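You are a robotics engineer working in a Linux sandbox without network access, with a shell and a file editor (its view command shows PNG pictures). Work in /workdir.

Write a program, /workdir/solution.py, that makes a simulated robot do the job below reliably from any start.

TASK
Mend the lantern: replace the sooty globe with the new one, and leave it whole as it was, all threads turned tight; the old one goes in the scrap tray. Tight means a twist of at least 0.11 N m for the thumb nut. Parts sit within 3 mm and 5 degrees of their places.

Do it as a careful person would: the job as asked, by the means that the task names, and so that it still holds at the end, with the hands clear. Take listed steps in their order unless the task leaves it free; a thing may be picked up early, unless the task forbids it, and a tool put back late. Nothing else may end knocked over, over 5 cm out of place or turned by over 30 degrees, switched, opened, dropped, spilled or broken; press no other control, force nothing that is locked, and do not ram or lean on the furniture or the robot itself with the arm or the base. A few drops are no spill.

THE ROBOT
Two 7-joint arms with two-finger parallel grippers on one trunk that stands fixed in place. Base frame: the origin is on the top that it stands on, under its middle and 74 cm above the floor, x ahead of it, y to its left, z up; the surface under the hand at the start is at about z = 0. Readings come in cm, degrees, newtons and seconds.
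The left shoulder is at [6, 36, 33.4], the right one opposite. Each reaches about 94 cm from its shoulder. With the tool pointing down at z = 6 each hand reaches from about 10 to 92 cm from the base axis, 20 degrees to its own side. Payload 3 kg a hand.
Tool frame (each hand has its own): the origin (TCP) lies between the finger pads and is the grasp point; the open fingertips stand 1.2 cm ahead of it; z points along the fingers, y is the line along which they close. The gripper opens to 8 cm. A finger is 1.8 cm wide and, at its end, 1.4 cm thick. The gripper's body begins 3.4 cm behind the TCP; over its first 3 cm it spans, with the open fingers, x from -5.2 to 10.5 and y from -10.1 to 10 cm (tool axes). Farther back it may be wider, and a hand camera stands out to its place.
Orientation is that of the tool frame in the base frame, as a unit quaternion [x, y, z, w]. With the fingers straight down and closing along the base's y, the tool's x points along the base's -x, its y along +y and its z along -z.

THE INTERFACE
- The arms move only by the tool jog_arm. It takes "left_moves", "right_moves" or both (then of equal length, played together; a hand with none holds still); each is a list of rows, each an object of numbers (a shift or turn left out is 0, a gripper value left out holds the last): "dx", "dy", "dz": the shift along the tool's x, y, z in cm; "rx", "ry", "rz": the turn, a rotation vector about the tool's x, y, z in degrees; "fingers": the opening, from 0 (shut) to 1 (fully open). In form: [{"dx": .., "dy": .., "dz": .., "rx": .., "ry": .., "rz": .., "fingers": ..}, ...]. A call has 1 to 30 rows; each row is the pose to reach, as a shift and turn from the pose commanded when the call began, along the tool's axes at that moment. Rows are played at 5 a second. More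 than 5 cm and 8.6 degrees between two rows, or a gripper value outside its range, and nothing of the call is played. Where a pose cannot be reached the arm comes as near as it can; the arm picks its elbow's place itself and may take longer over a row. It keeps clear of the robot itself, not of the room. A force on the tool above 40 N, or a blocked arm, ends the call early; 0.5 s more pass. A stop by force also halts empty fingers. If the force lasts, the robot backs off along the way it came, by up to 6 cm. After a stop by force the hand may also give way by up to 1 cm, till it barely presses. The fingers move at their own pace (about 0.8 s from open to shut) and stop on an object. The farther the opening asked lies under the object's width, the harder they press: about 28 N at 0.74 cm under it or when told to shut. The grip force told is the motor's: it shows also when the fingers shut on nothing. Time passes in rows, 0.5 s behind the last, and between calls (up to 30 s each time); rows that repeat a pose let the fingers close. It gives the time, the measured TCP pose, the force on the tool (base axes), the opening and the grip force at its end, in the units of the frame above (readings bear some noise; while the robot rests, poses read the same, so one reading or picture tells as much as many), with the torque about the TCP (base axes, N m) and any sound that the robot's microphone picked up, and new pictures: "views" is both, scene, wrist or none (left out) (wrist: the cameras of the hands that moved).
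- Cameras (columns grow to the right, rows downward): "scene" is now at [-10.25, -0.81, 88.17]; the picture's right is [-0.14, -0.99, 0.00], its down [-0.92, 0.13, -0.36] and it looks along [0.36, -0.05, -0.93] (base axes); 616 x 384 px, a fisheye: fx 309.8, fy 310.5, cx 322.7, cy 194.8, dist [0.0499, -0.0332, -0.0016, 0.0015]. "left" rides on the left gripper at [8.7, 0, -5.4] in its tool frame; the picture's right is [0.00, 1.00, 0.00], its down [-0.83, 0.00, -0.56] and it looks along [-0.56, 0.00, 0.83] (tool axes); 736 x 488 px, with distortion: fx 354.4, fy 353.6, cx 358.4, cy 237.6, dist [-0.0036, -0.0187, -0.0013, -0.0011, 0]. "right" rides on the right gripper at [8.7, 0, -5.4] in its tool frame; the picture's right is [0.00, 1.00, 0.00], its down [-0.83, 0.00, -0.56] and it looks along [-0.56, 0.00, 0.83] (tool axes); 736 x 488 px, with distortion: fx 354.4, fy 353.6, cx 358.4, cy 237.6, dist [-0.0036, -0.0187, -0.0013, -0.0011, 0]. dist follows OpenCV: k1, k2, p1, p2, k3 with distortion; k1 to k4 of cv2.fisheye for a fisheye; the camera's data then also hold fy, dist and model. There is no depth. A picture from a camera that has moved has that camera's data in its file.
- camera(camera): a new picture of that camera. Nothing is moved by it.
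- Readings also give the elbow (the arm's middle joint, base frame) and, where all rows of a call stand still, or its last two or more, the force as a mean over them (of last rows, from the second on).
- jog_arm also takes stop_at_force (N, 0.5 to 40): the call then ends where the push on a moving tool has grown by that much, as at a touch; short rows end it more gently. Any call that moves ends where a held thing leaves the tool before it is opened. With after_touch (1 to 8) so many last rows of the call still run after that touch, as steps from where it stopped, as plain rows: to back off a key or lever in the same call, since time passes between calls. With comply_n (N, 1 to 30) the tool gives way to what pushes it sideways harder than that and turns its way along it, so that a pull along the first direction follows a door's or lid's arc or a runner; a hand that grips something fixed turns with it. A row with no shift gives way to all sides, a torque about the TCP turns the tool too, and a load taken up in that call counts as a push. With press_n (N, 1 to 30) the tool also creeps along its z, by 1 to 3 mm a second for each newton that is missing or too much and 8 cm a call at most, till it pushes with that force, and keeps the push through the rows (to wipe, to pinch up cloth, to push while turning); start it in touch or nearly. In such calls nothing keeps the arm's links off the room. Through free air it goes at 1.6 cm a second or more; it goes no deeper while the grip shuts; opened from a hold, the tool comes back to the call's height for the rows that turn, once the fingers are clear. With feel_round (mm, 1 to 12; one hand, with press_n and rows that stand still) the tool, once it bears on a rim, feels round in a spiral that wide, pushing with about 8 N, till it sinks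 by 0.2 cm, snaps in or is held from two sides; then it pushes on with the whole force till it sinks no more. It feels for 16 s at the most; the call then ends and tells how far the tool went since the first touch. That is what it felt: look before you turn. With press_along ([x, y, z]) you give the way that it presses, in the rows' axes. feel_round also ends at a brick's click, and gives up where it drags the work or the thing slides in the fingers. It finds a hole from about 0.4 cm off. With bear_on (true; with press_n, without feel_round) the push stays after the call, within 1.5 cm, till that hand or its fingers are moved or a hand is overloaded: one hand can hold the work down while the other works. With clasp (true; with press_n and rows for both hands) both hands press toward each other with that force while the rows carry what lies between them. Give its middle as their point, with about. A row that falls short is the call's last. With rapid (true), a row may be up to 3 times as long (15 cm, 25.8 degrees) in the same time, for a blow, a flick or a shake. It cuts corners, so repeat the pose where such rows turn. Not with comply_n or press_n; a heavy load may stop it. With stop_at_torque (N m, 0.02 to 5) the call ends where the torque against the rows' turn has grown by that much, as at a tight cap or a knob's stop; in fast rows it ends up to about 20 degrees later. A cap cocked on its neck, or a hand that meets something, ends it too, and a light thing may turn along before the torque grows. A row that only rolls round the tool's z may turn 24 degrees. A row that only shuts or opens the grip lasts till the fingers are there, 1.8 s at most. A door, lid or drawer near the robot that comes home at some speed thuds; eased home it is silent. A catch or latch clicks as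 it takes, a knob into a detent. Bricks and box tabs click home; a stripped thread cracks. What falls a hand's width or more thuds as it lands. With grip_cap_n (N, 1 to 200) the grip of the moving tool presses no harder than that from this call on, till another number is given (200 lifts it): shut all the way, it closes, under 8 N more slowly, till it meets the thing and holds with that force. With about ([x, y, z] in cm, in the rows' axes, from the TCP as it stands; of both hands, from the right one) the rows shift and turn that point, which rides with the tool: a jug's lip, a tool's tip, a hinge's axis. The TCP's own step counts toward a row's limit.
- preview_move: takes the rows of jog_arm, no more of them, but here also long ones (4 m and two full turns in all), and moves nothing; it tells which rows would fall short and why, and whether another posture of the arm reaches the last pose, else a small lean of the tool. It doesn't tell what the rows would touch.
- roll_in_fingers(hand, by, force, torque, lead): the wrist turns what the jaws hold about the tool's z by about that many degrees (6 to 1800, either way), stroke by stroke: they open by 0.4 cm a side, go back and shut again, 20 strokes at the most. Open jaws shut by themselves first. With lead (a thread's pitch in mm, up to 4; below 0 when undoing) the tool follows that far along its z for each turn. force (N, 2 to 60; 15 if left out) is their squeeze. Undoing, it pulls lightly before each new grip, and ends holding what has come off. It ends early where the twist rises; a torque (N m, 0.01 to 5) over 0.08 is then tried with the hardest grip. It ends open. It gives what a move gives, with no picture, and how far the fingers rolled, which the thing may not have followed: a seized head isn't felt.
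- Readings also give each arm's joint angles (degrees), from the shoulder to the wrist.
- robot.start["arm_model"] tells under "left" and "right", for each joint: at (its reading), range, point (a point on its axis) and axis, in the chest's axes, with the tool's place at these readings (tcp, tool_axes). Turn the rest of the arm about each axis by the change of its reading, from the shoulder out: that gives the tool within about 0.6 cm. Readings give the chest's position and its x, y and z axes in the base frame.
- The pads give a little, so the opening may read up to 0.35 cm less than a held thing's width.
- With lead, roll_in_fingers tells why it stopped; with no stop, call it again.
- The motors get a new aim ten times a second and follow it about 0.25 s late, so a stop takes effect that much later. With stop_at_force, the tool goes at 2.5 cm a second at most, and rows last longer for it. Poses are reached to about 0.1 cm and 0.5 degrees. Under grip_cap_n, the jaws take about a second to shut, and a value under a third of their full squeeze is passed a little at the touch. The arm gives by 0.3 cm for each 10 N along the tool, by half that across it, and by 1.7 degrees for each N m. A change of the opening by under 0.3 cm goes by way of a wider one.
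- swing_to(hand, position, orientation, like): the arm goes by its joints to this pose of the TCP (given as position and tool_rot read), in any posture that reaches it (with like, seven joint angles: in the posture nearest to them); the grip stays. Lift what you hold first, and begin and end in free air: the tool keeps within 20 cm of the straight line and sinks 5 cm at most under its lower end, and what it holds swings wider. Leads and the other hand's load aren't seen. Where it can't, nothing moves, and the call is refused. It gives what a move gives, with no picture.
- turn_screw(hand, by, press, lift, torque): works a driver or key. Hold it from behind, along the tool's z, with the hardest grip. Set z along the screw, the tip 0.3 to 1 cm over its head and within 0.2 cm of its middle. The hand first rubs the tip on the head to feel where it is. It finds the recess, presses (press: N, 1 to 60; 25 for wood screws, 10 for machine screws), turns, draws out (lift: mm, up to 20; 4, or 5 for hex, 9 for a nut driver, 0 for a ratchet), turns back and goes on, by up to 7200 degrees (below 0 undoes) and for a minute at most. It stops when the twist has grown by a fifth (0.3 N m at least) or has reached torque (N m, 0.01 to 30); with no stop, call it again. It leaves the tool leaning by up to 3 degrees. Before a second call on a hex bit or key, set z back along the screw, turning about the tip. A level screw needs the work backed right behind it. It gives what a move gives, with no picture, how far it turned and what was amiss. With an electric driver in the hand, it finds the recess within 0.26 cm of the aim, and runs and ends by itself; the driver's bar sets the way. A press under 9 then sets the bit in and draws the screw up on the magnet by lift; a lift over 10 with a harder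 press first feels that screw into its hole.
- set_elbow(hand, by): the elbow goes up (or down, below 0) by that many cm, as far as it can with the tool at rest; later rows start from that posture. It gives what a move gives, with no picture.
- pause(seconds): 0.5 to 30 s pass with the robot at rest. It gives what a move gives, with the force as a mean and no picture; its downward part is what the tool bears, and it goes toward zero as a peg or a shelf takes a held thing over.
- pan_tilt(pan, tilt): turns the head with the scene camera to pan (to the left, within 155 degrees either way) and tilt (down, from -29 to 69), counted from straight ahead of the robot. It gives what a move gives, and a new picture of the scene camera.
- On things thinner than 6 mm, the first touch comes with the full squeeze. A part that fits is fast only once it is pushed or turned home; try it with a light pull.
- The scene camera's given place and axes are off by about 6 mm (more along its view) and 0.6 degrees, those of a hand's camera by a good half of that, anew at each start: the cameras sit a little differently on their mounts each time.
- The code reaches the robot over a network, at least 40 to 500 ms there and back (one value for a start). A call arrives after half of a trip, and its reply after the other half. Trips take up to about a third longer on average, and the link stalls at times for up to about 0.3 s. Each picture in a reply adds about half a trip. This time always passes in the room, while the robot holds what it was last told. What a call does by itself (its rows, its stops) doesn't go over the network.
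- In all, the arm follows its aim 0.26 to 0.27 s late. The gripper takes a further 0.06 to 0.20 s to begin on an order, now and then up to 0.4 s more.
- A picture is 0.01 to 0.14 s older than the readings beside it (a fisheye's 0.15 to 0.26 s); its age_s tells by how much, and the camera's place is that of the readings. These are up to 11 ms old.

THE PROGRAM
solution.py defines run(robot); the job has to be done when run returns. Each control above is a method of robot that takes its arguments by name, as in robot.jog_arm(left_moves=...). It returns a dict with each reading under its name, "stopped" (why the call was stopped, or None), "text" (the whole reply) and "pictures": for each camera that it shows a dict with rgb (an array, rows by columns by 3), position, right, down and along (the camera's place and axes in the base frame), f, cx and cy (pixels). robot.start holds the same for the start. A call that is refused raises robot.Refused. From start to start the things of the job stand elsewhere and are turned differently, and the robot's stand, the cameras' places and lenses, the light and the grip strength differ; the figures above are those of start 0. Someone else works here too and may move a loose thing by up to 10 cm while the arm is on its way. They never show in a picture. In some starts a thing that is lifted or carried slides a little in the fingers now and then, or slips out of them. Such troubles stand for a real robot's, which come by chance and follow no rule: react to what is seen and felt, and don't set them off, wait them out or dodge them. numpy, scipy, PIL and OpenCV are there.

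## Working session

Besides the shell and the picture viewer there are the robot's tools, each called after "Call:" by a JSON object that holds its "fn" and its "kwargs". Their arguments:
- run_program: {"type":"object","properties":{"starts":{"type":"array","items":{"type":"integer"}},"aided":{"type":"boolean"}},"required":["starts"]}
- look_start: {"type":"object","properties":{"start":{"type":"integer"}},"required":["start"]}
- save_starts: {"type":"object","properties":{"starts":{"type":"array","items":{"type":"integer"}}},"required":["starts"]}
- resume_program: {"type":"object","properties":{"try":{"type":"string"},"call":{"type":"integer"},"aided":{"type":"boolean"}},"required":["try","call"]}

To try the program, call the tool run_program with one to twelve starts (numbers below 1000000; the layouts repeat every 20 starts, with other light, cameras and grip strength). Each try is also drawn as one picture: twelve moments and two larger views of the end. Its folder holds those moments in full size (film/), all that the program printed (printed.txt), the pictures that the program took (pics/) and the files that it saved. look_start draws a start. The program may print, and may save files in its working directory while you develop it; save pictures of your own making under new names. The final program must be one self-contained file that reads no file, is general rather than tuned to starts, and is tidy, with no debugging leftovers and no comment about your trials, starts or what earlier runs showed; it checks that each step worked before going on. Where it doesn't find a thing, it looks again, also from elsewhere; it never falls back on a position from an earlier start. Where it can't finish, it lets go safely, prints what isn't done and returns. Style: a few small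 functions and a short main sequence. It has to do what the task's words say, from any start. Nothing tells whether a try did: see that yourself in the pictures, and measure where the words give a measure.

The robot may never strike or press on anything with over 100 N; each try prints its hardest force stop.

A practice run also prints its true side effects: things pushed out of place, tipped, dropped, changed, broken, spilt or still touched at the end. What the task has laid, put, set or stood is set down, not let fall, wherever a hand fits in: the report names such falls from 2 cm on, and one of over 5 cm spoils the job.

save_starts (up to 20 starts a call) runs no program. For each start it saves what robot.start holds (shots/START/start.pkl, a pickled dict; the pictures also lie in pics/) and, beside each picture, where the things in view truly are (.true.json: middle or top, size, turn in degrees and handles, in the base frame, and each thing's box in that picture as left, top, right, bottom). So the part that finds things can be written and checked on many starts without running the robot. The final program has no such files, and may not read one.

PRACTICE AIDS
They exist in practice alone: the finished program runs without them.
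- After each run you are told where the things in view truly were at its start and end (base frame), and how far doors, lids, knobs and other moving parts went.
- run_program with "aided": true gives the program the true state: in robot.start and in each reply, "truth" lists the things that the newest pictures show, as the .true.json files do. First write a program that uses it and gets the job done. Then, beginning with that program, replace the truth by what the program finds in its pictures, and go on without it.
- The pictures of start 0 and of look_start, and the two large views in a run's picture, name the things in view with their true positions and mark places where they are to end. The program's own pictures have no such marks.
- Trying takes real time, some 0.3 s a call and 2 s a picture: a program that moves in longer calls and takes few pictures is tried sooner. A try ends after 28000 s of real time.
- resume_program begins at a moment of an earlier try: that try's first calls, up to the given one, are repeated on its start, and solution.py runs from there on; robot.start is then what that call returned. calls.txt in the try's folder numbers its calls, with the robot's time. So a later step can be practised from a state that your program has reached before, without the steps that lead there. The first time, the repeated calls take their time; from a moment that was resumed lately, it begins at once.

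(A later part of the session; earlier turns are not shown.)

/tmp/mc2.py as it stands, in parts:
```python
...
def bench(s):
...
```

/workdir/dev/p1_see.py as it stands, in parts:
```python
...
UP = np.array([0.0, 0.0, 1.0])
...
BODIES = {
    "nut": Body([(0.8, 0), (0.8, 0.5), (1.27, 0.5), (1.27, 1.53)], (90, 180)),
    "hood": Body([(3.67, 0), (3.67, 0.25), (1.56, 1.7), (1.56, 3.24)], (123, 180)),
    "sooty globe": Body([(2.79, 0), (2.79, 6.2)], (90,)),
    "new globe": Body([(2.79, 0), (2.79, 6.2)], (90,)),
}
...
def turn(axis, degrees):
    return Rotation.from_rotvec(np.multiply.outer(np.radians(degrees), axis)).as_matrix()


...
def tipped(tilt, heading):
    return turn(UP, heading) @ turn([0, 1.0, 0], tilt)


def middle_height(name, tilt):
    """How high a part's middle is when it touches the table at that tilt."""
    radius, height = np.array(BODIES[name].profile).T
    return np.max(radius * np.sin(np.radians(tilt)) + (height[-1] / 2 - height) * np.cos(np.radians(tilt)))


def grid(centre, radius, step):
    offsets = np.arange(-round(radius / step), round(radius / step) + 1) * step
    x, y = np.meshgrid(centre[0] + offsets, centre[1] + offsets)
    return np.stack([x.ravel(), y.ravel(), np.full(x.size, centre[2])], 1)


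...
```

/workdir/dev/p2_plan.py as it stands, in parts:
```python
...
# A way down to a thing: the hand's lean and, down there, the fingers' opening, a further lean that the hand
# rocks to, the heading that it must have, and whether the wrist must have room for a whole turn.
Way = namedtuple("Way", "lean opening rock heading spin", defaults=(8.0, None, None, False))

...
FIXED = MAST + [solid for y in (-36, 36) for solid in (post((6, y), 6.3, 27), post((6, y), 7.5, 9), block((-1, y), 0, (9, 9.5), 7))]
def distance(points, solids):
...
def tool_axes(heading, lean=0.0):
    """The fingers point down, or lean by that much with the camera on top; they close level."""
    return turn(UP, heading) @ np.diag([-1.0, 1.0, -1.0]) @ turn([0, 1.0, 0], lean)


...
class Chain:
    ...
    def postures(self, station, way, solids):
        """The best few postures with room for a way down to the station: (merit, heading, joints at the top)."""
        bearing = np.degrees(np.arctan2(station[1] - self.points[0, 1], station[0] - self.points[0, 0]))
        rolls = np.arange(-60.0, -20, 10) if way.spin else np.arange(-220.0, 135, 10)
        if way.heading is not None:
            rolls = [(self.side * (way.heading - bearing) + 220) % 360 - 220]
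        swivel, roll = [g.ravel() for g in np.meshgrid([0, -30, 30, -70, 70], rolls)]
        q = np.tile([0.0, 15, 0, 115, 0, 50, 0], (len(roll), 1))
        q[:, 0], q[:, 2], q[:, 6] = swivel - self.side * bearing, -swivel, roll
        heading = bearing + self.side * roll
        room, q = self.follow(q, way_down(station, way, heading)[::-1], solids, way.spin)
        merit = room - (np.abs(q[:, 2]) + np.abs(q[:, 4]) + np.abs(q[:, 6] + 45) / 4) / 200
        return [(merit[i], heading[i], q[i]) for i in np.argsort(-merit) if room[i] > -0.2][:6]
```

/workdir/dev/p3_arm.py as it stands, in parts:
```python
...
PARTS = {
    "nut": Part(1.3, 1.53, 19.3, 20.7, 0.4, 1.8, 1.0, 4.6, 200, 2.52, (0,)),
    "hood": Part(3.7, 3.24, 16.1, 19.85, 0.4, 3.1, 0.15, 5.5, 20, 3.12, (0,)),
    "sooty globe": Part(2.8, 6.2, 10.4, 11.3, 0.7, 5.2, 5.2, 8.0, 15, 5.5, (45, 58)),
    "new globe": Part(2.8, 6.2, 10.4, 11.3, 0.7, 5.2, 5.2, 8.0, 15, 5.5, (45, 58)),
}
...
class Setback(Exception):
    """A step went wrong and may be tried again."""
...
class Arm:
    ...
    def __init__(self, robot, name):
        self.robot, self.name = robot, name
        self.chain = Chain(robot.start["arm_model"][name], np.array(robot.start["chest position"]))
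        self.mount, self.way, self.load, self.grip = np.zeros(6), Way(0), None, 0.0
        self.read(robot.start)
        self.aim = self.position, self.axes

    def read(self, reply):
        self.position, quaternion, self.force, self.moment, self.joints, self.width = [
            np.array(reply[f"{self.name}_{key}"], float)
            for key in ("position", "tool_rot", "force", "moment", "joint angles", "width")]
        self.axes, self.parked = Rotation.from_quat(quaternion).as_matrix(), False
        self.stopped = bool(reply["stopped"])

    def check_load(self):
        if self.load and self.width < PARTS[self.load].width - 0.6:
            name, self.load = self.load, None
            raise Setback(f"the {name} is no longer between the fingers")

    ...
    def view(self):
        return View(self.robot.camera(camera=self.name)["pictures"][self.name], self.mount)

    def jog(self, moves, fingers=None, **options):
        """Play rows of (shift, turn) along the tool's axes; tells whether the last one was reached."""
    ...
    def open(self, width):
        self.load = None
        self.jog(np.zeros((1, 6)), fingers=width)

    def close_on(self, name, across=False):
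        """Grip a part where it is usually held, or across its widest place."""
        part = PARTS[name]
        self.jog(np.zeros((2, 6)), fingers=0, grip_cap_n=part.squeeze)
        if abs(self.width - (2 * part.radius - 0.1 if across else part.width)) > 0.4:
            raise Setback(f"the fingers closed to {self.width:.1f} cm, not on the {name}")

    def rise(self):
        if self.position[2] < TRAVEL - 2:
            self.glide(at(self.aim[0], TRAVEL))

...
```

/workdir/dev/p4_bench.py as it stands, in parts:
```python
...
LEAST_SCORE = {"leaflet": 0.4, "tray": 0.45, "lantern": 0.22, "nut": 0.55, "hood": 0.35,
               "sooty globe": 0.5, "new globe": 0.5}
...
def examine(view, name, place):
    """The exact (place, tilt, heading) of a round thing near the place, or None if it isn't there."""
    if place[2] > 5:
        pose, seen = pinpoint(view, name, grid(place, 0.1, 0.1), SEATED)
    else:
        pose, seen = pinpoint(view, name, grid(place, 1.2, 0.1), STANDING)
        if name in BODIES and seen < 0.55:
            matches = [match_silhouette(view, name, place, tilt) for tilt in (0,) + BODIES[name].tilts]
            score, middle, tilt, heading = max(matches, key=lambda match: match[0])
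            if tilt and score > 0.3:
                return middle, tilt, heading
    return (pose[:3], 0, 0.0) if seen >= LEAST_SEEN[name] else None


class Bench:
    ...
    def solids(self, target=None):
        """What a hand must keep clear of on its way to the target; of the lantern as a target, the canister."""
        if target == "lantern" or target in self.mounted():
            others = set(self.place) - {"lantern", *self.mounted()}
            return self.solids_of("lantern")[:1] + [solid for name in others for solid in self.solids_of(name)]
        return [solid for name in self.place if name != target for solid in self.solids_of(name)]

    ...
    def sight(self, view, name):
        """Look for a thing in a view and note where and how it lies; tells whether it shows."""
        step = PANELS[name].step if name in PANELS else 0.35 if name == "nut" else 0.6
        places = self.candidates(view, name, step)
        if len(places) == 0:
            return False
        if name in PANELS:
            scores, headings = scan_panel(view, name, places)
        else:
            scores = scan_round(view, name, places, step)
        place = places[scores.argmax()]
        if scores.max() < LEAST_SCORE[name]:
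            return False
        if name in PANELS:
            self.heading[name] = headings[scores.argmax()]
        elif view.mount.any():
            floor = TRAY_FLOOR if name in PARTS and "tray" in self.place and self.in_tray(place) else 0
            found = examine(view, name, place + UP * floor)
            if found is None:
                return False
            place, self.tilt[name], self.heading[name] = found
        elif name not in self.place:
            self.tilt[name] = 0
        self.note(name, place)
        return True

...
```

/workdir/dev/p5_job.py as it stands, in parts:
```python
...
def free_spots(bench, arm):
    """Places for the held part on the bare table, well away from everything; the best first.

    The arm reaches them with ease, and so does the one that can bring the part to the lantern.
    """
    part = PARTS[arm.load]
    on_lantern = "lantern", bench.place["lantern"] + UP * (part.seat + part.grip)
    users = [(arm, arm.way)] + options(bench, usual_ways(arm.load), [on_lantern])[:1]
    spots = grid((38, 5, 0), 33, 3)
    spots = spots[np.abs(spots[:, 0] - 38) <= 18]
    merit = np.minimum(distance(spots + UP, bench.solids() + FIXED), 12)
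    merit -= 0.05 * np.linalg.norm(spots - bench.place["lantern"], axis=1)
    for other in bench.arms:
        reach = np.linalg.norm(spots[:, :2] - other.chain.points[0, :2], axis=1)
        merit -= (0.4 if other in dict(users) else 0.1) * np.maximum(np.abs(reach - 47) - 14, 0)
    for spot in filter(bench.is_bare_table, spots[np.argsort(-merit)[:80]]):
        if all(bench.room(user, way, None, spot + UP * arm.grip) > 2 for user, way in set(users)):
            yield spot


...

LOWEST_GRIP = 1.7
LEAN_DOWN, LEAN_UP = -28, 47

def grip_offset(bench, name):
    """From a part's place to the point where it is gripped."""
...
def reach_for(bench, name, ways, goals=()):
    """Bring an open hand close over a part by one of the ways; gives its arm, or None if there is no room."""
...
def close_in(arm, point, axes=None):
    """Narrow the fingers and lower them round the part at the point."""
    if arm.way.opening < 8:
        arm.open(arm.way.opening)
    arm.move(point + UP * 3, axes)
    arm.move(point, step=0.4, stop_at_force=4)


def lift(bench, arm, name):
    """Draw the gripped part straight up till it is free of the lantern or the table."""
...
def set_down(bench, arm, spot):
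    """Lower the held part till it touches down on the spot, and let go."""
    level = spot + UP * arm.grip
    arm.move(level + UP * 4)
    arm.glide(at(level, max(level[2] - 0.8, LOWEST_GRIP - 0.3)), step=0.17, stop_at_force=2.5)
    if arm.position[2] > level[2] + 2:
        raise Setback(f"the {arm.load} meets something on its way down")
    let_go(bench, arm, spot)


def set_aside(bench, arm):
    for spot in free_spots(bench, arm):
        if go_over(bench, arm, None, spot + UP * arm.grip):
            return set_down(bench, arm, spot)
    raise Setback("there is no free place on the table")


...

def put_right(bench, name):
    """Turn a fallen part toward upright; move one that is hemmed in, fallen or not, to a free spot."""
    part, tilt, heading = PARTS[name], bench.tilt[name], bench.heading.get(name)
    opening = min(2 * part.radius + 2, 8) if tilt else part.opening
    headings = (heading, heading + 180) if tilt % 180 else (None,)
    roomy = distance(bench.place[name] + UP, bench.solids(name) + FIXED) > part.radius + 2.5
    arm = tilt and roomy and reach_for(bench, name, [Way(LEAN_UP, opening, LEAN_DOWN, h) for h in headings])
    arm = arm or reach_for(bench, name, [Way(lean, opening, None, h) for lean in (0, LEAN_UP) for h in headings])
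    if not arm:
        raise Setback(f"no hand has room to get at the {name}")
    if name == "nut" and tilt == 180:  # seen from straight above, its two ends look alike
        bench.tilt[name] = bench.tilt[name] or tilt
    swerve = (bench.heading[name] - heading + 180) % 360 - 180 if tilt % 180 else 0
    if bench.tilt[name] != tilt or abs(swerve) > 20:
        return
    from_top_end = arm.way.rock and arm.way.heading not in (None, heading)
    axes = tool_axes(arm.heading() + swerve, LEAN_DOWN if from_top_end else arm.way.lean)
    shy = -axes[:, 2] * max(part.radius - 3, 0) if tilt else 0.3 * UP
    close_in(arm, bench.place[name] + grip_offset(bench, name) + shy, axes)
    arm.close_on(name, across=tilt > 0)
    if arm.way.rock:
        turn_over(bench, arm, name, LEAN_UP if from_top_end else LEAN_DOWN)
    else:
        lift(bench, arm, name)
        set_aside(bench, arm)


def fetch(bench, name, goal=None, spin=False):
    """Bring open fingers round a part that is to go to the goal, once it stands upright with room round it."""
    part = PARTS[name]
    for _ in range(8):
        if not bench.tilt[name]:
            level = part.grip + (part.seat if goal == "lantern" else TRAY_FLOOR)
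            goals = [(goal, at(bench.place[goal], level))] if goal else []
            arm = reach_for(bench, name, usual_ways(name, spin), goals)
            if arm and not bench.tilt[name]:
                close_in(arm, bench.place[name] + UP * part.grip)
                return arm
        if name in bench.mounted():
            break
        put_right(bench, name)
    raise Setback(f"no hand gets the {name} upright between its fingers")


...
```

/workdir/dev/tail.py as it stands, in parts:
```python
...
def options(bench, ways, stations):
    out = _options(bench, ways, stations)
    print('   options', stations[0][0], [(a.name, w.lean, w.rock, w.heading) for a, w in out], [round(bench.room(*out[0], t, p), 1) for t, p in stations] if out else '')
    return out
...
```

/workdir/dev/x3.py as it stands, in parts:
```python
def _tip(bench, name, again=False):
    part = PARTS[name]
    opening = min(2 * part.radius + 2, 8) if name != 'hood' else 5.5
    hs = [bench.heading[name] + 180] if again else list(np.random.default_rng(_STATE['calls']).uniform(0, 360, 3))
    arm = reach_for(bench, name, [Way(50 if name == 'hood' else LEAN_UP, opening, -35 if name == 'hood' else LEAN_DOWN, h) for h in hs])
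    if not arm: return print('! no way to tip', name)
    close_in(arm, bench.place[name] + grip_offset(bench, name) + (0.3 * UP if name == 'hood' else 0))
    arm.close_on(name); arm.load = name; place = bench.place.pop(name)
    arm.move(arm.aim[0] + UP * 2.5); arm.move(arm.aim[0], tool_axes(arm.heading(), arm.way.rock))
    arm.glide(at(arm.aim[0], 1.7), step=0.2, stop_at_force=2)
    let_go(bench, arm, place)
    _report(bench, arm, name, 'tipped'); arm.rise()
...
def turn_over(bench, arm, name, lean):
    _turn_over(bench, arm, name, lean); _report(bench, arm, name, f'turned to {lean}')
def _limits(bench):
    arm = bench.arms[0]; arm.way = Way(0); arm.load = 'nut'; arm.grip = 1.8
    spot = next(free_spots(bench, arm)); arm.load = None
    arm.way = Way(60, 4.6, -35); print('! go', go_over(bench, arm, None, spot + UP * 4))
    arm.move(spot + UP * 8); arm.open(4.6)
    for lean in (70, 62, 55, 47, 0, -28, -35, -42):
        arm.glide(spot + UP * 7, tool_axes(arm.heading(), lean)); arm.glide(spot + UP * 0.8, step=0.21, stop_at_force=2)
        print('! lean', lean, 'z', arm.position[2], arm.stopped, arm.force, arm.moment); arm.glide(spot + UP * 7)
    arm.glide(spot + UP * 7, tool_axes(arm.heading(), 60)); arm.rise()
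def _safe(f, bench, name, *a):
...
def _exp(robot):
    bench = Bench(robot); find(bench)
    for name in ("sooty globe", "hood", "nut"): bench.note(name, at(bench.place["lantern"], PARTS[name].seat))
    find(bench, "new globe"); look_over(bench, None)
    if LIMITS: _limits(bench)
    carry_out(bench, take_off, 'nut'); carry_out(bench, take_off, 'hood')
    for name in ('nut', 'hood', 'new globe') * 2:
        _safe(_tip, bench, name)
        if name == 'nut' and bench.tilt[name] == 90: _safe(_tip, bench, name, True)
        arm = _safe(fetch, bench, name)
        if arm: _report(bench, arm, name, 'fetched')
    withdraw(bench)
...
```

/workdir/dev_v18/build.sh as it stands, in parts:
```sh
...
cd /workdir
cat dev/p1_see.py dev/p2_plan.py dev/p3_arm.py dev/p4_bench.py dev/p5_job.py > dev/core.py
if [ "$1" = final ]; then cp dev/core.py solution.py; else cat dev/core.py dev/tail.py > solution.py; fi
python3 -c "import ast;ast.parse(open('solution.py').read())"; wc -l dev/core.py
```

View /tmp/c.png

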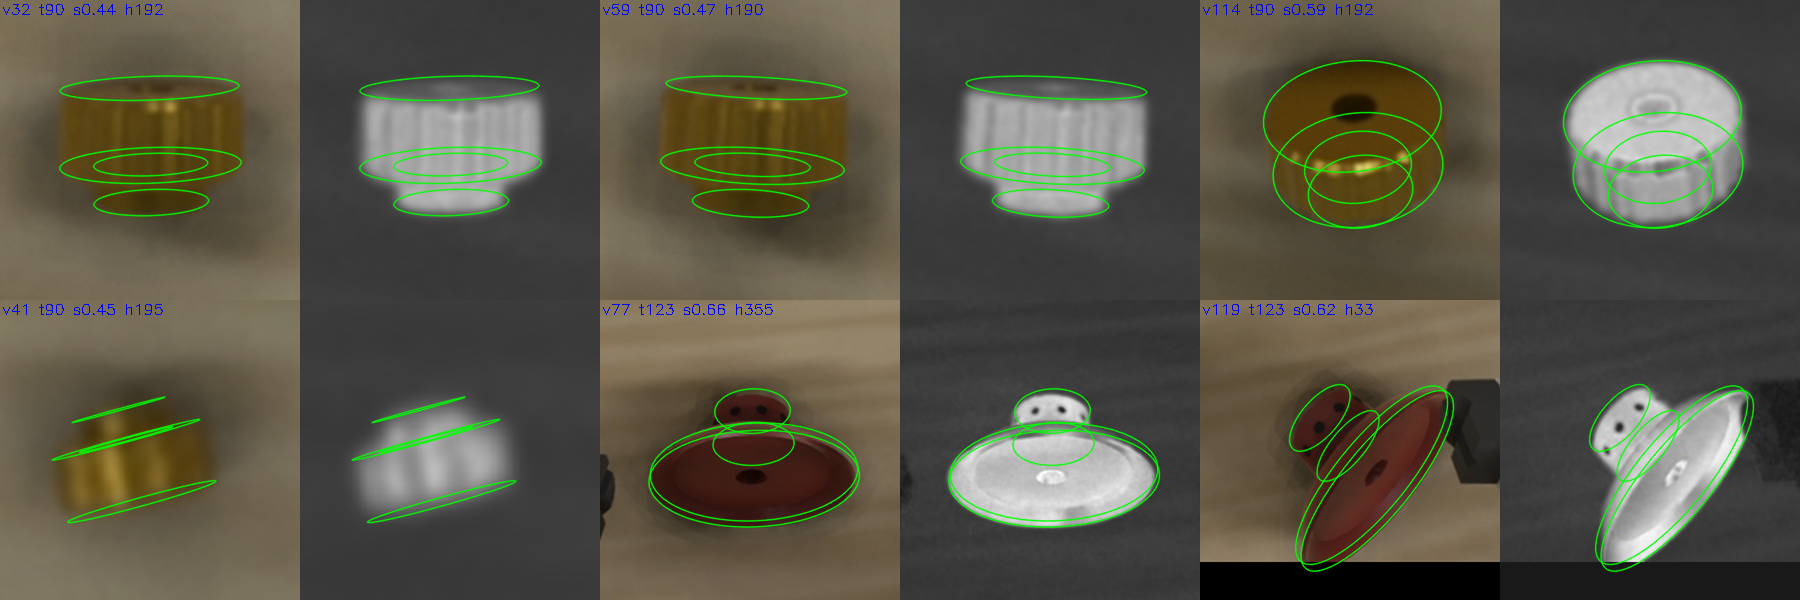

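```bash
cd /workdir; python3 - <<'EOF'
s=open('dev/p1_see.py').read()
i=s.index('def middle_height'); j=s.index('def grid(')
s=s[:i]+'''def extent(name, level, cosine):
    """How far a part reaches from the point at that level on its axis, in a direction with that cosine to the axis."""
    radius, height = np.array(BODIES[name].profile).T
    return np.max(radius * np.sqrt(max(1 - cosine**2, 0)) + (height - level) * cosine)


def middle_height(name, tilt):
    return extent(name, BODIES[name].profile[-1][1] / 2, -np.cos(np.radians(tilt)))


'''+s[j:]
open('dev/p1_see.py','w').write(s)

s=open('dev/p2_plan.py').read()
s=s.replace("the heading that it must have,","the headings that it may have (None: any),").replace('"lean opening rock heading spin"','"lean opening rock headings spin"')
s=s.replace('''        if way.heading is not None:
            rolls = [(self.side * (way.heading - bearing) + 220) % 360 - 220]''','''        if way.headings is not None:
            rolls = (self.side * (way.headings - bearing) + 220) % 360 - 220''')
open('dev/p2_plan.py','w').write(s)

s=open('dev/p3_arm.py').read()
s=s.replace("5.2, 5.2, 8.0","5.2, 3.1, 8.0")
s=s.replace("self.mount, self.way, self.load, self.grip = np.zeros(6), Way(0), None, 0.0","self.mount, self.way = np.zeros(6), Way(0)\n        self.load, self.grip, self.least_width = None, 0.0, 0.0")
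s=s.replace("self.width < PARTS[self.load].width - 0.6","self.width < self.least_width")
i=s.index('    def close_on'); j=s.index('    def rise')
s=s[:i]+'''    def close_on(self, name, fallen=False):
        part = PARTS[name]
        self.jog(np.zeros((2, 6)), fingers=0, grip_cap_n=part.squeeze)
        self.least_width, most_width = (1.0, 7.8) if fallen else (part.width - 0.5, part.width + 0.4)
        if not self.least_width < self.width < most_width:
            raise Setback(f"the fingers closed to {self.width:.1f} cm, not on the {name}")

'''+s[j:]
open('dev/p3_arm.py','w').write(s)

s=open('dev/p4_bench.py').read()
s=s.replace("if name in BODIES and seen < 0.55:","if name in BODIES and seen < (0.72 if np.linalg.norm(view.eye - place) < 20 else 0.55):")
s=s.replace("if scores.max() < LEAST_SCORE[name]:","if scores.max() < (0.3 if name in PARTS and view.mount.any() else LEAST_SCORE[name]):")
s=s.replace("if tilt and score > 0.3:","if tilt and score > 0.35:")
open('dev/p4_bench.py','w').write(s)

s=open('dev/p5_job.py').read()
s=s.replace("LEAN_DOWN, LEAN_UP = -28, 47","LEAN_DOWN, LEAN_UP = -28, 50")
s=s.replace("LOWEST_GRIP - 0.3","LOWEST_GRIP - 0.1")
s=s.replace("for user, way in set(users)","for user, way in users")
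i=s.index('def put_right'); j=s.index('def fetch')
s=s[:i]+'''def rescue_ways(bench, name):
    """The ways to turn a part over where it lies, and the ways to lift it out as it is."""
    part, tilt = PARTS[name], bench.tilt[name]
    opening = min(2 * part.radius + 2, 8) if tilt else part.opening
    square = bench.heading[name] + np.array([0, 180]) if tilt % 180 else None
    askew = np.add.outer(square, [0, -12, 12, -24, 24]).ravel() if tilt % 180 and name != "nut" else None
    roomy = distance(bench.place[name] + UP, bench.solids(name) + FIXED) > part.radius + 2.5
    turns = [Way(LEAN_UP, opening, LEAN_DOWN, square)] if tilt and roomy else []
    return turns, [Way(lean, opening, None, askew) for lean in (0, 25, LEAN_UP)]


def put_right(bench, name):
    """Turn a fallen part toward upright; move one that is hemmed in, fallen or not, to a free spot."""
    tilt, heading = bench.tilt[name], bench.heading.get(name)
    turns, lifts = rescue_ways(bench, name)
    arm = reach_for(bench, name, turns) or reach_for(bench, name, lifts)
    if not arm:
        raise Setback(f"no hand has room to get at the {name}")
    if name == "nut" and tilt == 180:  # seen from straight above, its two ends look alike
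        bench.tilt[name] = bench.tilt[name] or tilt
    swerve = (bench.heading[name] - heading + 90) % 180 - 90 if arm.way.headings is not None else 0
    if bench.tilt[name] != tilt or abs(swerve) > 12:
        return
    axis = tipped(tilt, bench.heading[name])[:, 2]
    from_camera_side = arm.way.rock and axis @ turn(UP, arm.heading())[:, 0] < -0.1
    axes = tool_axes(arm.heading() + swerve, LEAN_DOWN if from_camera_side else arm.way.lean)
    past_palm = max(extent(name, PARTS[name].waist, -axis @ axes[:, 2]) - PALM, 0)
    close_in(arm, bench.place[name] + grip_offset(bench, name) + (-past_palm * axes[:, 2] if tilt else 0.3 * UP), axes)
    arm.close_on(name, fallen=tilt > 0)
    if arm.way.rock:
        turn_over(bench, arm, name, LEAN_UP if from_camera_side else LEAN_DOWN)
    else:
        lift(bench, arm, name)
        set_aside(bench, arm)


'''+s[j:]
s=s.replace("LOWEST_GRIP = 1.7","LOWEST_GRIP, PALM = 1.7, 3.1")
open('dev/p5_job.py','w').write(s)

s=open('dev/tail.py').read()
s=s.replace("w.rock, w.heading)","w.rock)")
open('dev/tail.py','w').write(s)
s=open('dev/x3.py').read()
s=s.replace('''    hs = [bench.heading[name] + 180] if again else list(np.random.default_rng(_STATE['calls']).uniform(0, 360, 3))
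    arm = reach_for(bench, name, [Way(50 if name == 'hood' else LEAN_UP, opening, -35 if name == 'hood' else LEAN_DOWN, h) for h in hs])''','''    hs = np.array([bench.heading[name] + 180]) if again else np.random.default_rng(_STATE['calls']).uniform(0, 360, 6)
    arm = reach_for(bench, name, [Way(LEAN_UP, opening, -35 if name == 'hood' else LEAN_DOWN, hs)])''')
s=s.replace("arm.close_on(name); arm.load","arm.close_on(name, again); arm.load")
s=s.replace("Way(60, 4.6, -35)","Way(30, 4.6, -42)").replace("(70, 62, 55, 47, 0, -28, -35, -42)","(-28, -35, -42)").replace("spot + UP * 0.8, step=0.21","spot + UP * 1.6, step=0.2").replace("arm.heading(), 60)","arm.heading(), 30)")
s=s.replace("    for name in ('nut', 'hood', 'new globe') * 2:\n","    _safe(put_right, bench, 'new globe')\n    for name in ('nut', 'hood', 'new globe'):\n")
open('dev/x3.py','w').write(s)
EOF
dev/build.sh; cat dev/x3.py >> solution.py
```

```text
1195 dev/core.py
```

Call:
{"fn": "run_program", "kwargs": {"starts": [0,5,14], "aided": true}}

```text
start 0: the program ran to its end; ended at 653 s after 350 calls; force stops 0; side effects: none; picture: runs/020_start0/film.png
truly, at the start (base frame, cm): gas lantern middle [25.0, 5.0, 10.4], turned -98.0 degrees; new globe middle [10.4, 15.8, 3.1], turned 119.0 degrees; hood middle [25.0, 5.0, 17.7], turned -98.0 degrees; thumb nut middle [25.0, 5.0, 20.1], turned -98.0 degrees; sooty globe middle [25.0, 5.0, 13.5], turned -98.0 degrees; scrap tray top [26.4, -11.7, 0.4], turned -83.0 degrees; leaflet middle [56.8, -12.7, 13.3], turned -91.0 degrees
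truly, at the end (base frame, cm): gas lantern middle [25.2, 4.8, 10.4], turned -92.0 degrees; new globe middle [22.7, 22.9, 3.1], turned 138.0 degrees; hood middle [49.2, 29.5, 1.6], turned 18.0 degrees; sooty globe middle [25.1, 4.8, 13.5], turned -92.0 degrees; scrap tray top [26.4, -11.7, 0.4], turned -83.0 degrees
! go True
! lean -28 z 1.61 False [-0.3  0.  -0.9] [ 0.02  0.   -0.01]
! lean -35 z 1.67 False [-0.4  0.2 -0.2] [ 0.   -0.01  0.  ]
! lean -42 z 2.67 True [ 0.  -0.8  0.2] [ 0.03 -0.02 -0.01]
Setback: the hood is no longer between the fingers.
! no way to tip nut
! fetched nut seen as [38.03 17.03  0.  ] 0 0.0 true [38.0, 17.0, 0.8] 0 clock 437.1
Setback the hood is no longer between the fingers
Setback the hood is no longer between the fingers
! tipped hood seen as [49.19 27.16  0.  ] 123 278.0 true [49.2, 27.3, 2.2] 123 clock 546.9
! turned to 50 hood seen as [49.26 29.53  0.  ] 0 0.0 true [49.2, 29.5, 1.6] 0 clock 581.0
! fetched hood seen as [49.11 29.52  0.  ] 0 0.0 true [49.2, 29.5, 1.6] 0 clock 601.1
! no way to tip new globe
! fetched new globe seen as [22.73 22.88  0.  ] 0 0.0 true [22.7, 22.9, 3.1] 0 clock 644.2
END clock 653.0 calls 350 views 61 cpu 62

start 5: the program ran to its end; ended at 539 s after 271 calls; force stops 0; side effects: lantern nut is still touched; lantern worn is still touched; picture: runs/020_start5/film.png
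truly, at the start (base frame, cm): gas lantern middle [21.7, 21.9, 10.4], turned -117.0 degrees; new globe middle [29.0, 34.9, 3.1], turned 137.0 degrees; hood middle [21.7, 21.9, 17.7], turned -117.0 degrees; thumb nut middle [21.7, 21.9, 20.1], turned -117.0 degrees; sooty globe middle [21.7, 21.9, 13.5], turned -117.0 degrees; scrap tray top [13.3, 0.1, 0.4], turned -81.0 degrees; leaflet middle [59.8, -5.2, 13.3], turned -93.0 degrees
truly, at the end (base frame, cm): gas lantern middle [21.5, 23.1, 10.4], turned -107.0 degrees; new globe middle [41.1, 23.0, 3.1], turned 137.0 degrees; hood middle [35.1, -4.1, 1.6], turned -108.0 degrees; thumb nut middle [35.5, 9.2, 3.3], turned -158.0 degrees; sooty globe middle [21.6, 23.1, 13.6], turned -107.0 degrees; scrap tray top [13.3, 0.1, 0.4], turned -81.0 degrees; scrap tray middle [13.3, 0.1, 1.5], turned -81.0 degrees; leaflet middle [59.8, -5.2, 13.3], turned -93.0 degrees
! go True
! lean -28 z 1.61 False [-0.7  0.3 -0.7] [-0.01  0.02  0.  ]
! lean -35 z 1.67 False [-0.1  0.6 -0.1] [0.01 0.01 0.01]
! lean -42 z 2.72 True [-1.  -0.3  2.4] [ 0.17 -0.04  0.04]
! tipped nut seen as [34.69 10.15  0.  ] 90 107.0 true [34.7, 10.1, 1.3] 90 clock 471.3
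! tipped nut seen as [34.8  10.08  0.  ] 180 0.0 true [34.8, 10.1, 0.8] 180 clock 508.8
! contact 271 ['turn_over', 'turn_over'] [35.17 10.24  3.58] ['the left wrist leant on something, up to 41 N', 'stopped in row 13 (left hand): the arm was blocked (hand on ']
Setback the left hand was stopped on its way
Setback there is no free place on the table
Setback there is no free place on the table
Setback there is no free place on the table
Setback there is no free place on the table
Setback there is no free place on the table
Setback there is no free place on the table
Setback there is no free place on the table
Setback there is no free place on the table
Setback there is no free place on the table
Setback there is no free place on the table
Setback there is no free place on the table
Setback there is no free place on the table
Setback there is no free place on the table
Setback there is no free place on the table
END clock 538.8 calls 271 views 43 cpu 869

start 14: the program ran to its end; ended at 1867 s after 890 calls; force stops 0; side effects: none; picture: runs/020_start14/film.png
truly, at the start (base frame, cm): gas lantern middle [37.4, 0.6, 10.4], turned -124.0 degrees; new globe middle [25.9, 23.5, 3.1], turned -93.0 degrees; hood middle [37.4, 0.6, 17.7], turned -124.0 degrees; thumb nut middle [37.4, 0.6, 20.1], turned -124.0 degrees; sooty globe middle [37.4, 0.6, 13.5], turned -124.0 degrees; scrap tray top [20.2, -23.0, 0.4], turned -128.0 degrees; leaflet middle [60.3, -25.3, 13.3], turned -102.0 degrees
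truly, at the end (base frame, cm): gas lantern middle [37.1, 0.4, 10.4], turned -122.0 degrees; new globe middle [20.1, 2.1, 2.7], turned -47.0 degrees; hood middle [44.6, 16.2, 1.6], turned 92.0 degrees; thumb nut middle [21.7, 13.1, 0.8], turned -82.0 degrees; sooty globe middle [37.0, 0.4, 13.5], turned -122.0 degrees; scrap tray top [20.2, -23.0, 0.4], turned -128.0 degrees
! go True
! lean -28 z 1.61 False [ 0.4 -0.9 -0.8] [ 0.01 -0.01  0.  ]
! lean -35 z 1.64 False [-0.1  0.5  0.9] [0.01 0.   0.03]
! lean -42 z 2.73 True [-0.6  0.   0.5] [-0.05 -0.07  0.02]
! no way to tip nut
! fetched nut seen as [21.79 13.03  0.  ] 0 0.0 true [21.7, 13.1, 0.8] 0 clock 444.7
! tipped hood seen as [44.93 18.16  0.  ] 123 263.0 true [44.9, 18.3, 2.2] 123 clock 482.0
! turned to 50 hood seen as [44.52 16.13  0.  ] 0 0.0 true [44.6, 16.2, 1.6] 0 clock 526.5
! fetched hood seen as [44.58 16.09  0.  ] 0 0.0 true [44.6, 16.2, 1.6] 0 clock 548.0
Setback the new globe isn't where it was
! no way to tip new globe
Setback no hand gets the new globe upright between its fingers
Setback no hand gets the new globe upright between its fingers
Setback no hand gets the new globe upright between its fingers
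END clock 1866.8 calls 890 views 150 cpu 228
```

```bash
cd /workdir; tail -32 runs/020_start5/log.txt | head -19 | cut -c1-200; echo; grep -n -B14 -A50 "Setback the new globe isn't" runs/020_start14/log.txt | grep -v "fit ex\|leaflet\|lantern True\|tray True" | cut -c1-170
```

```text
Setback there is no free place on the table
   options lantern [('right', 0, None)] [np.float64(5.8)]
Setback there is no free place on the table
   options lantern [('right', 0, None)] [np.float64(5.8)]
Setback there is no free place on the table
   options lantern [('right', 0, None)] [np.float64(5.8)]
Setback there is no free place on the table
   options lantern [('right', 0, None)] [np.float64(5.8)]
Setback there is no free place on the table
   options lantern [('right', 0, None)] [np.float64(5.8)]
Setback there is no free place on the table
   options lantern [('right', 0, None)] [np.float64(5.8)]
Setback there is no free place on the table
   options lantern [('right', 0, None)] [np.float64(5.8)]
Setback there is no free place on the table
   options lantern [('right', 0, None)] [np.float64(5.8)]
Setback there is no free place on the table
   options lantern [('right', 0, None)] [np.float64(5.8)]
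Setback there is no free place on the table

392-299  565.6 l open<close_in            p[ 37.97 -15.93   9.68] F[ 0.1 -0.4 -0.1] Mz-0.01 w7.58 g0.1 q7 40 
393-300  566.7 l close_in<_tip            p[ 37.99 -15.93   8.17] F[ 0.4 -0.1  0.5] Mz-0.02 w7.58 g0.1 q7 39 
394-301  569.2 l close_in<_tip            p[ 37.86 -15.91   5.21] F[0.3 0.  0. ] Mz-0.01 w7.58 g0.1 q7 38 
395-302  571.1 l close_on<_tip            p[ 37.86 -15.91   5.21] F[0.1 1.  0.1] Mz-0.01 w5.55 g13.9 q7 38 
396-303  572.2 l _tip<_safe               p[ 37.78 -15.84   7.78] F[-1.3  0.  -1.3] Mz-0.01 w5.55 g13.6 q7 39 
397-304  575.5 l _tip<_safe               p[ 37.79 -15.89   7.73] F[ 0.6 -0.3 -0.4] Mz0.04 w5.55 g13.0 q7 100 
398-305  580.6 l _tip<_safe               p[ 37.74 -15.98   3.72] F[ 0.3  0.4 -1.3] Mz-0.05 w5.55 g13.5 q7 100 stopped in row 22 (left hand): the force on the tool change
399-306  581.9 l open<let_go              p[ 37.81 -15.96   3.71] F[-0.7  0.3 -0.6] Mz0.0 w7.63 g0.1 q7 100 
400-307  583.6 l let_go<_tip              p[ 37.73 -15.97   8.78] F[-0.5  0.2 -1. ] Mz-0.01 w7.63 g0.2 q7 100 
401-308  586.9 l let_go<_tip              p[ 37.75 -16.     8.77] F[0.3 0.2 1.3] Mz-0.01 w8.01 g0.2 q7 40 
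403-        match new globe 0.09 [ 35.96 -14.46   0.  ] 0 0.0
404-        match new globe 0.09 [ 39.53 -13.76   0.  ] 90 37.0
405-      sight v52 call 309 new globe False score 0.34 [ 37.87 -15.92   0.  ] lie 0 0.0 true [ 39.1 -13.6  -0.4] tilt 90
406:Setback the new globe isn't where it was
407-310  588.4 l open<free_hands          p[ 37.74 -15.98   8.73] F[-0.2  0.7 -0.3] Mz-0.03 w8.01 g0.1 q7 40 
408-311  591.3 l rise<free_hands          p[ 37.73 -15.82  36.13] F[ 0.   1.1 -0.5] Mz0.01 w8.01 g0.0 q7 62 
410-      sight v53 call 312 lantern False score 0.33 [37.06  0.41  0.  ] lie 0 0.0 true [37.1   0.4   0.05] tilt 0
413-        match new globe 0.38 [ 39.27 -13.61   0.  ] 0 0.0
414-        match new globe 0.73 [ 38.96 -13.69   0.  ] 90 37.0
415-      sight v53 call 312 new globe True score 0.53 [ 38.96 -13.69   0.  ] lie 90 37.0 true [ 39.1 -13.6  -0.4] tilt 90
416-   options new globe [] 
417-! no way to tip new globe
418-313  594.1 l open<free_hands          p[ 37.74 -15.83  36.11] F[-1.1 -0.1  0.1] Mz0.0 w8.01 g0.2 q7 62 
419-   options new globe [] 
420-   options new globe [('left', 25, None), ('right', 0, None), ('left', 50, None), ('left', 0, None), ('right', 25, None)] [np.float64(4.1)]
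421-314  596.1 l open<reach_for           p[ 37.74 -15.83  36.11] F[0.1 0.7 0.8] Mz0.04 w8.01 g0.1 q7 62 
422-315  600.0 l swing<go_over            p[ 38.97 -13.71  36.01] F[ 0.3 -0.5  1. ] Mz-0.03 w8.01 g0.0 q7 -62 
423-317  601.3 l approach<reach_for       p[ 38.94 -13.68  36.  ] F[-0.3  1.2  0.6] Mz0.01 w8.01 g0.1 q7 -62 
425-        match new globe 0.38 [ 38.81 -13.7    0.  ] 0 0.0
426-        match new globe 0.73 [ 39.12 -13.68   0.  ] 90 37.0
427-      sight v54 call 318 new globe True score 0.52 [ 39.12 -13.68   0.  ] lie 90 37.0 true [ 39.1 -13.6  -0.4] tilt 90
428-319  603.8 l approach<reach_for       p[ 39.13 -13.62  21.52] F[ 0.4 -0.1  0.1] Mz-0.01 w8.01 g0.1 q7 -55 
430-        match new globe 0.38 [ 38.75 -13.5    0.  ] 0 0.0
431-        match new globe 0.77 [ 39.07 -13.64   0.  ] 90 37.0
432-      sight v55 call 320 new globe True score 0.51 [ 39.07 -13.64   0.  ] lie 90 37.0 true [ 39.1 -13.6  -0.4] tilt 90
433-321  606.2 l approach<reach_for       p[ 39.05 -13.66   7.34] F[-0.1 -0.3  0.3] Mz-0.02 w8.01 g0.1 q7 -49 
435-        match new globe 0.39 [ 39.24 -13.33   0.  ] 0 0.0
436-        match new globe 0.78 [ 39.1  -13.66   0.  ] 90 37.0
437-      sight v56 call 322 new globe True score 0.53 [ 39.1  -13.66   0.  ] lie 90 37.0 true [ 39.1 -13.6  -0.4] tilt 90
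438-323  607.8 l open<close_in            p[ 39.05 -13.64   7.34] F[ 0.2 -0.2  0.7] Mz0.01 w7.57 g0.0 q7 -49 
439-324  608.9 l close_in<put_right       p[ 38.92 -13.9    6.39] F[0.2 0.4 0. ] Mz0.03 w7.57 g0.0 q7 -49 
440-325  611.4 l close_in<put_right       p[ 38.85 -13.92   3.53] F[-0.4  0.4 -0.3] Mz-0.01 w7.57 g0.3 q7 -48 
441-326  613.7 l close_on<put_right       p[ 38.87 -13.93   3.53] F[-0.3  0.3 -0.6] Mz-0.01 w5.53 g13.7 q7 -48 
442-327  615.2 l lift<put_right           p[ 38.86 -13.87   4.43] F[-0.7 -0.1 -1.1] Mz0.02 w5.53 g12.8 q7 -48 
443-   options lantern [('left', 45, None), ('left', 58, None), ('right', 45, None), ('right', 58, None)] [np.float64(5.9)]
444-329  619.9 l carry_over<go_over       p[ 38.88 -13.81  26.27] F[ 0.4 -0.1 -0.2] Mz-0.06 w5.53 g12.5 q7 -57 
445-330  622.4 l carry_over<go_over       p[19.94 -0.93 26.15] F[ 0.2 -0.5 -0.9] Mz-0.03 w5.53 g13.5 q7 -64 
446-331  624.6 l set_down<set_aside       p[20.03 -1.11  7.4 ] F[-1.1  0.8 -0.6] Mz0.0 w5.53 g13.3 q7 -38 
447-332  630.6 l set_down<set_aside       p[20.05 -0.99  3.53] F[-0.2  0.7 -0.7] Mz-0.02 w5.51 g16.3 q7 -31 stopped in row 26 (left hand): the force on the tool changed b
448-333  631.7 l open<let_go              p[20.05 -0.99  3.52] F[0.1 0.2 0.4] Mz0.03 w7.61 g0.2 q7 -31 
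449-334  633.4 l let_go<set_down          p[20.04 -1.02  8.44] F[ 0.2 -0.8  0.1] Mz-0.03 w7.61 g0.1 q7 -40 
451-        match new globe 0.38 [20.84 -0.75  0.  ] 0 0.0
452-        match new globe 0.75 [20.62 -0.83  0.  ] 90 17.0
453-      sight v57 call 335 new globe True score 0.50 [20.62 -0.83  0.  ] lie 90 17.0 true [20.6 -0.8 -0.4] tilt 90
454-   options new globe [] 
455-   options new globe [('right', 0, None), ('left', 0, None), ('left', 25, None), ('right', 25, None)] [np.float64(4.6)]
456-336  636.6 r open<reach_for           p[ 14.26 -96.35  47.51] F[ 0.5  0.3 -0.2] Mz0.01 w7.97 g0.1 q7 -0 
```

```bash
cd /workdir; ls; ls dev; cat dev/build.sh; wc -l dev/*.py; ls runs | tail -30
```

```text
dev
dev_v18
pics
runs
shots
solution.py
start0
a1.py
base.py
build.sh
camutil.py
core.py
e1.py
kin.py
mont.py
ovl.py
p1_see.py
p2_plan.py
p3_arm.py
p4_bench.py
p5_job.py
see0.py
t_mast.py
t_overlay.py
t_plan.py
t_plan2.py
t_shape.py
t_sight9.py
t_survey.py
tail.py
x1.py
x2.py
x3.py
#!/bin/bash
cd /workdir
cat dev/p1_see.py dev/p2_plan.py dev/p3_arm.py dev/p4_bench.py dev/p5_job.py > dev/core.py
if [ "$1" = final ]; then cp dev/core.py solution.py; else cat dev/core.py dev/tail.py > solution.py; fi
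python3 -c "import ast;ast.parse(open('solution.py').read())"; wc -l dev/core.py
   423 dev/a1.py
    47 dev/base.py
    19 dev/camutil.py
  1195 dev/core.py
    23 dev/e1.py
   119 dev/kin.py
    13 dev/mont.py
    17 dev/ovl.py
   239 dev/p1_see.py
   132 dev/p2_plan.py
   145 dev/p3_arm.py
   151 dev/p4_bench.py
   528 dev/p5_job.py
    71 dev/see0.py
    11 dev/t_mast.py
    19 dev/t_overlay.py
    21 dev/t_plan.py
    37 dev/t_plan2.py
    57 dev/t_shape.py
    33 dev/t_sight9.py
    24 dev/t_survey.py
    94 dev/tail.py
    33 dev/x1.py
    25 dev/x2.py
    48 dev/x3.py
  3524 total
012_start14
012_start5
013_start14
014_start14
015_start1
015_start12
015_start2
015_start3
015_start4
015_start6
015_start7
015_start8
016_start4
017_start6
018_start10
018_start11
018_start13
018_start15
018_start16
018_start17
018_start18
018_start19
018_start23
018_start32
018_start6
018_start9
019_start0
020_start0
020_start14
020_start5
```

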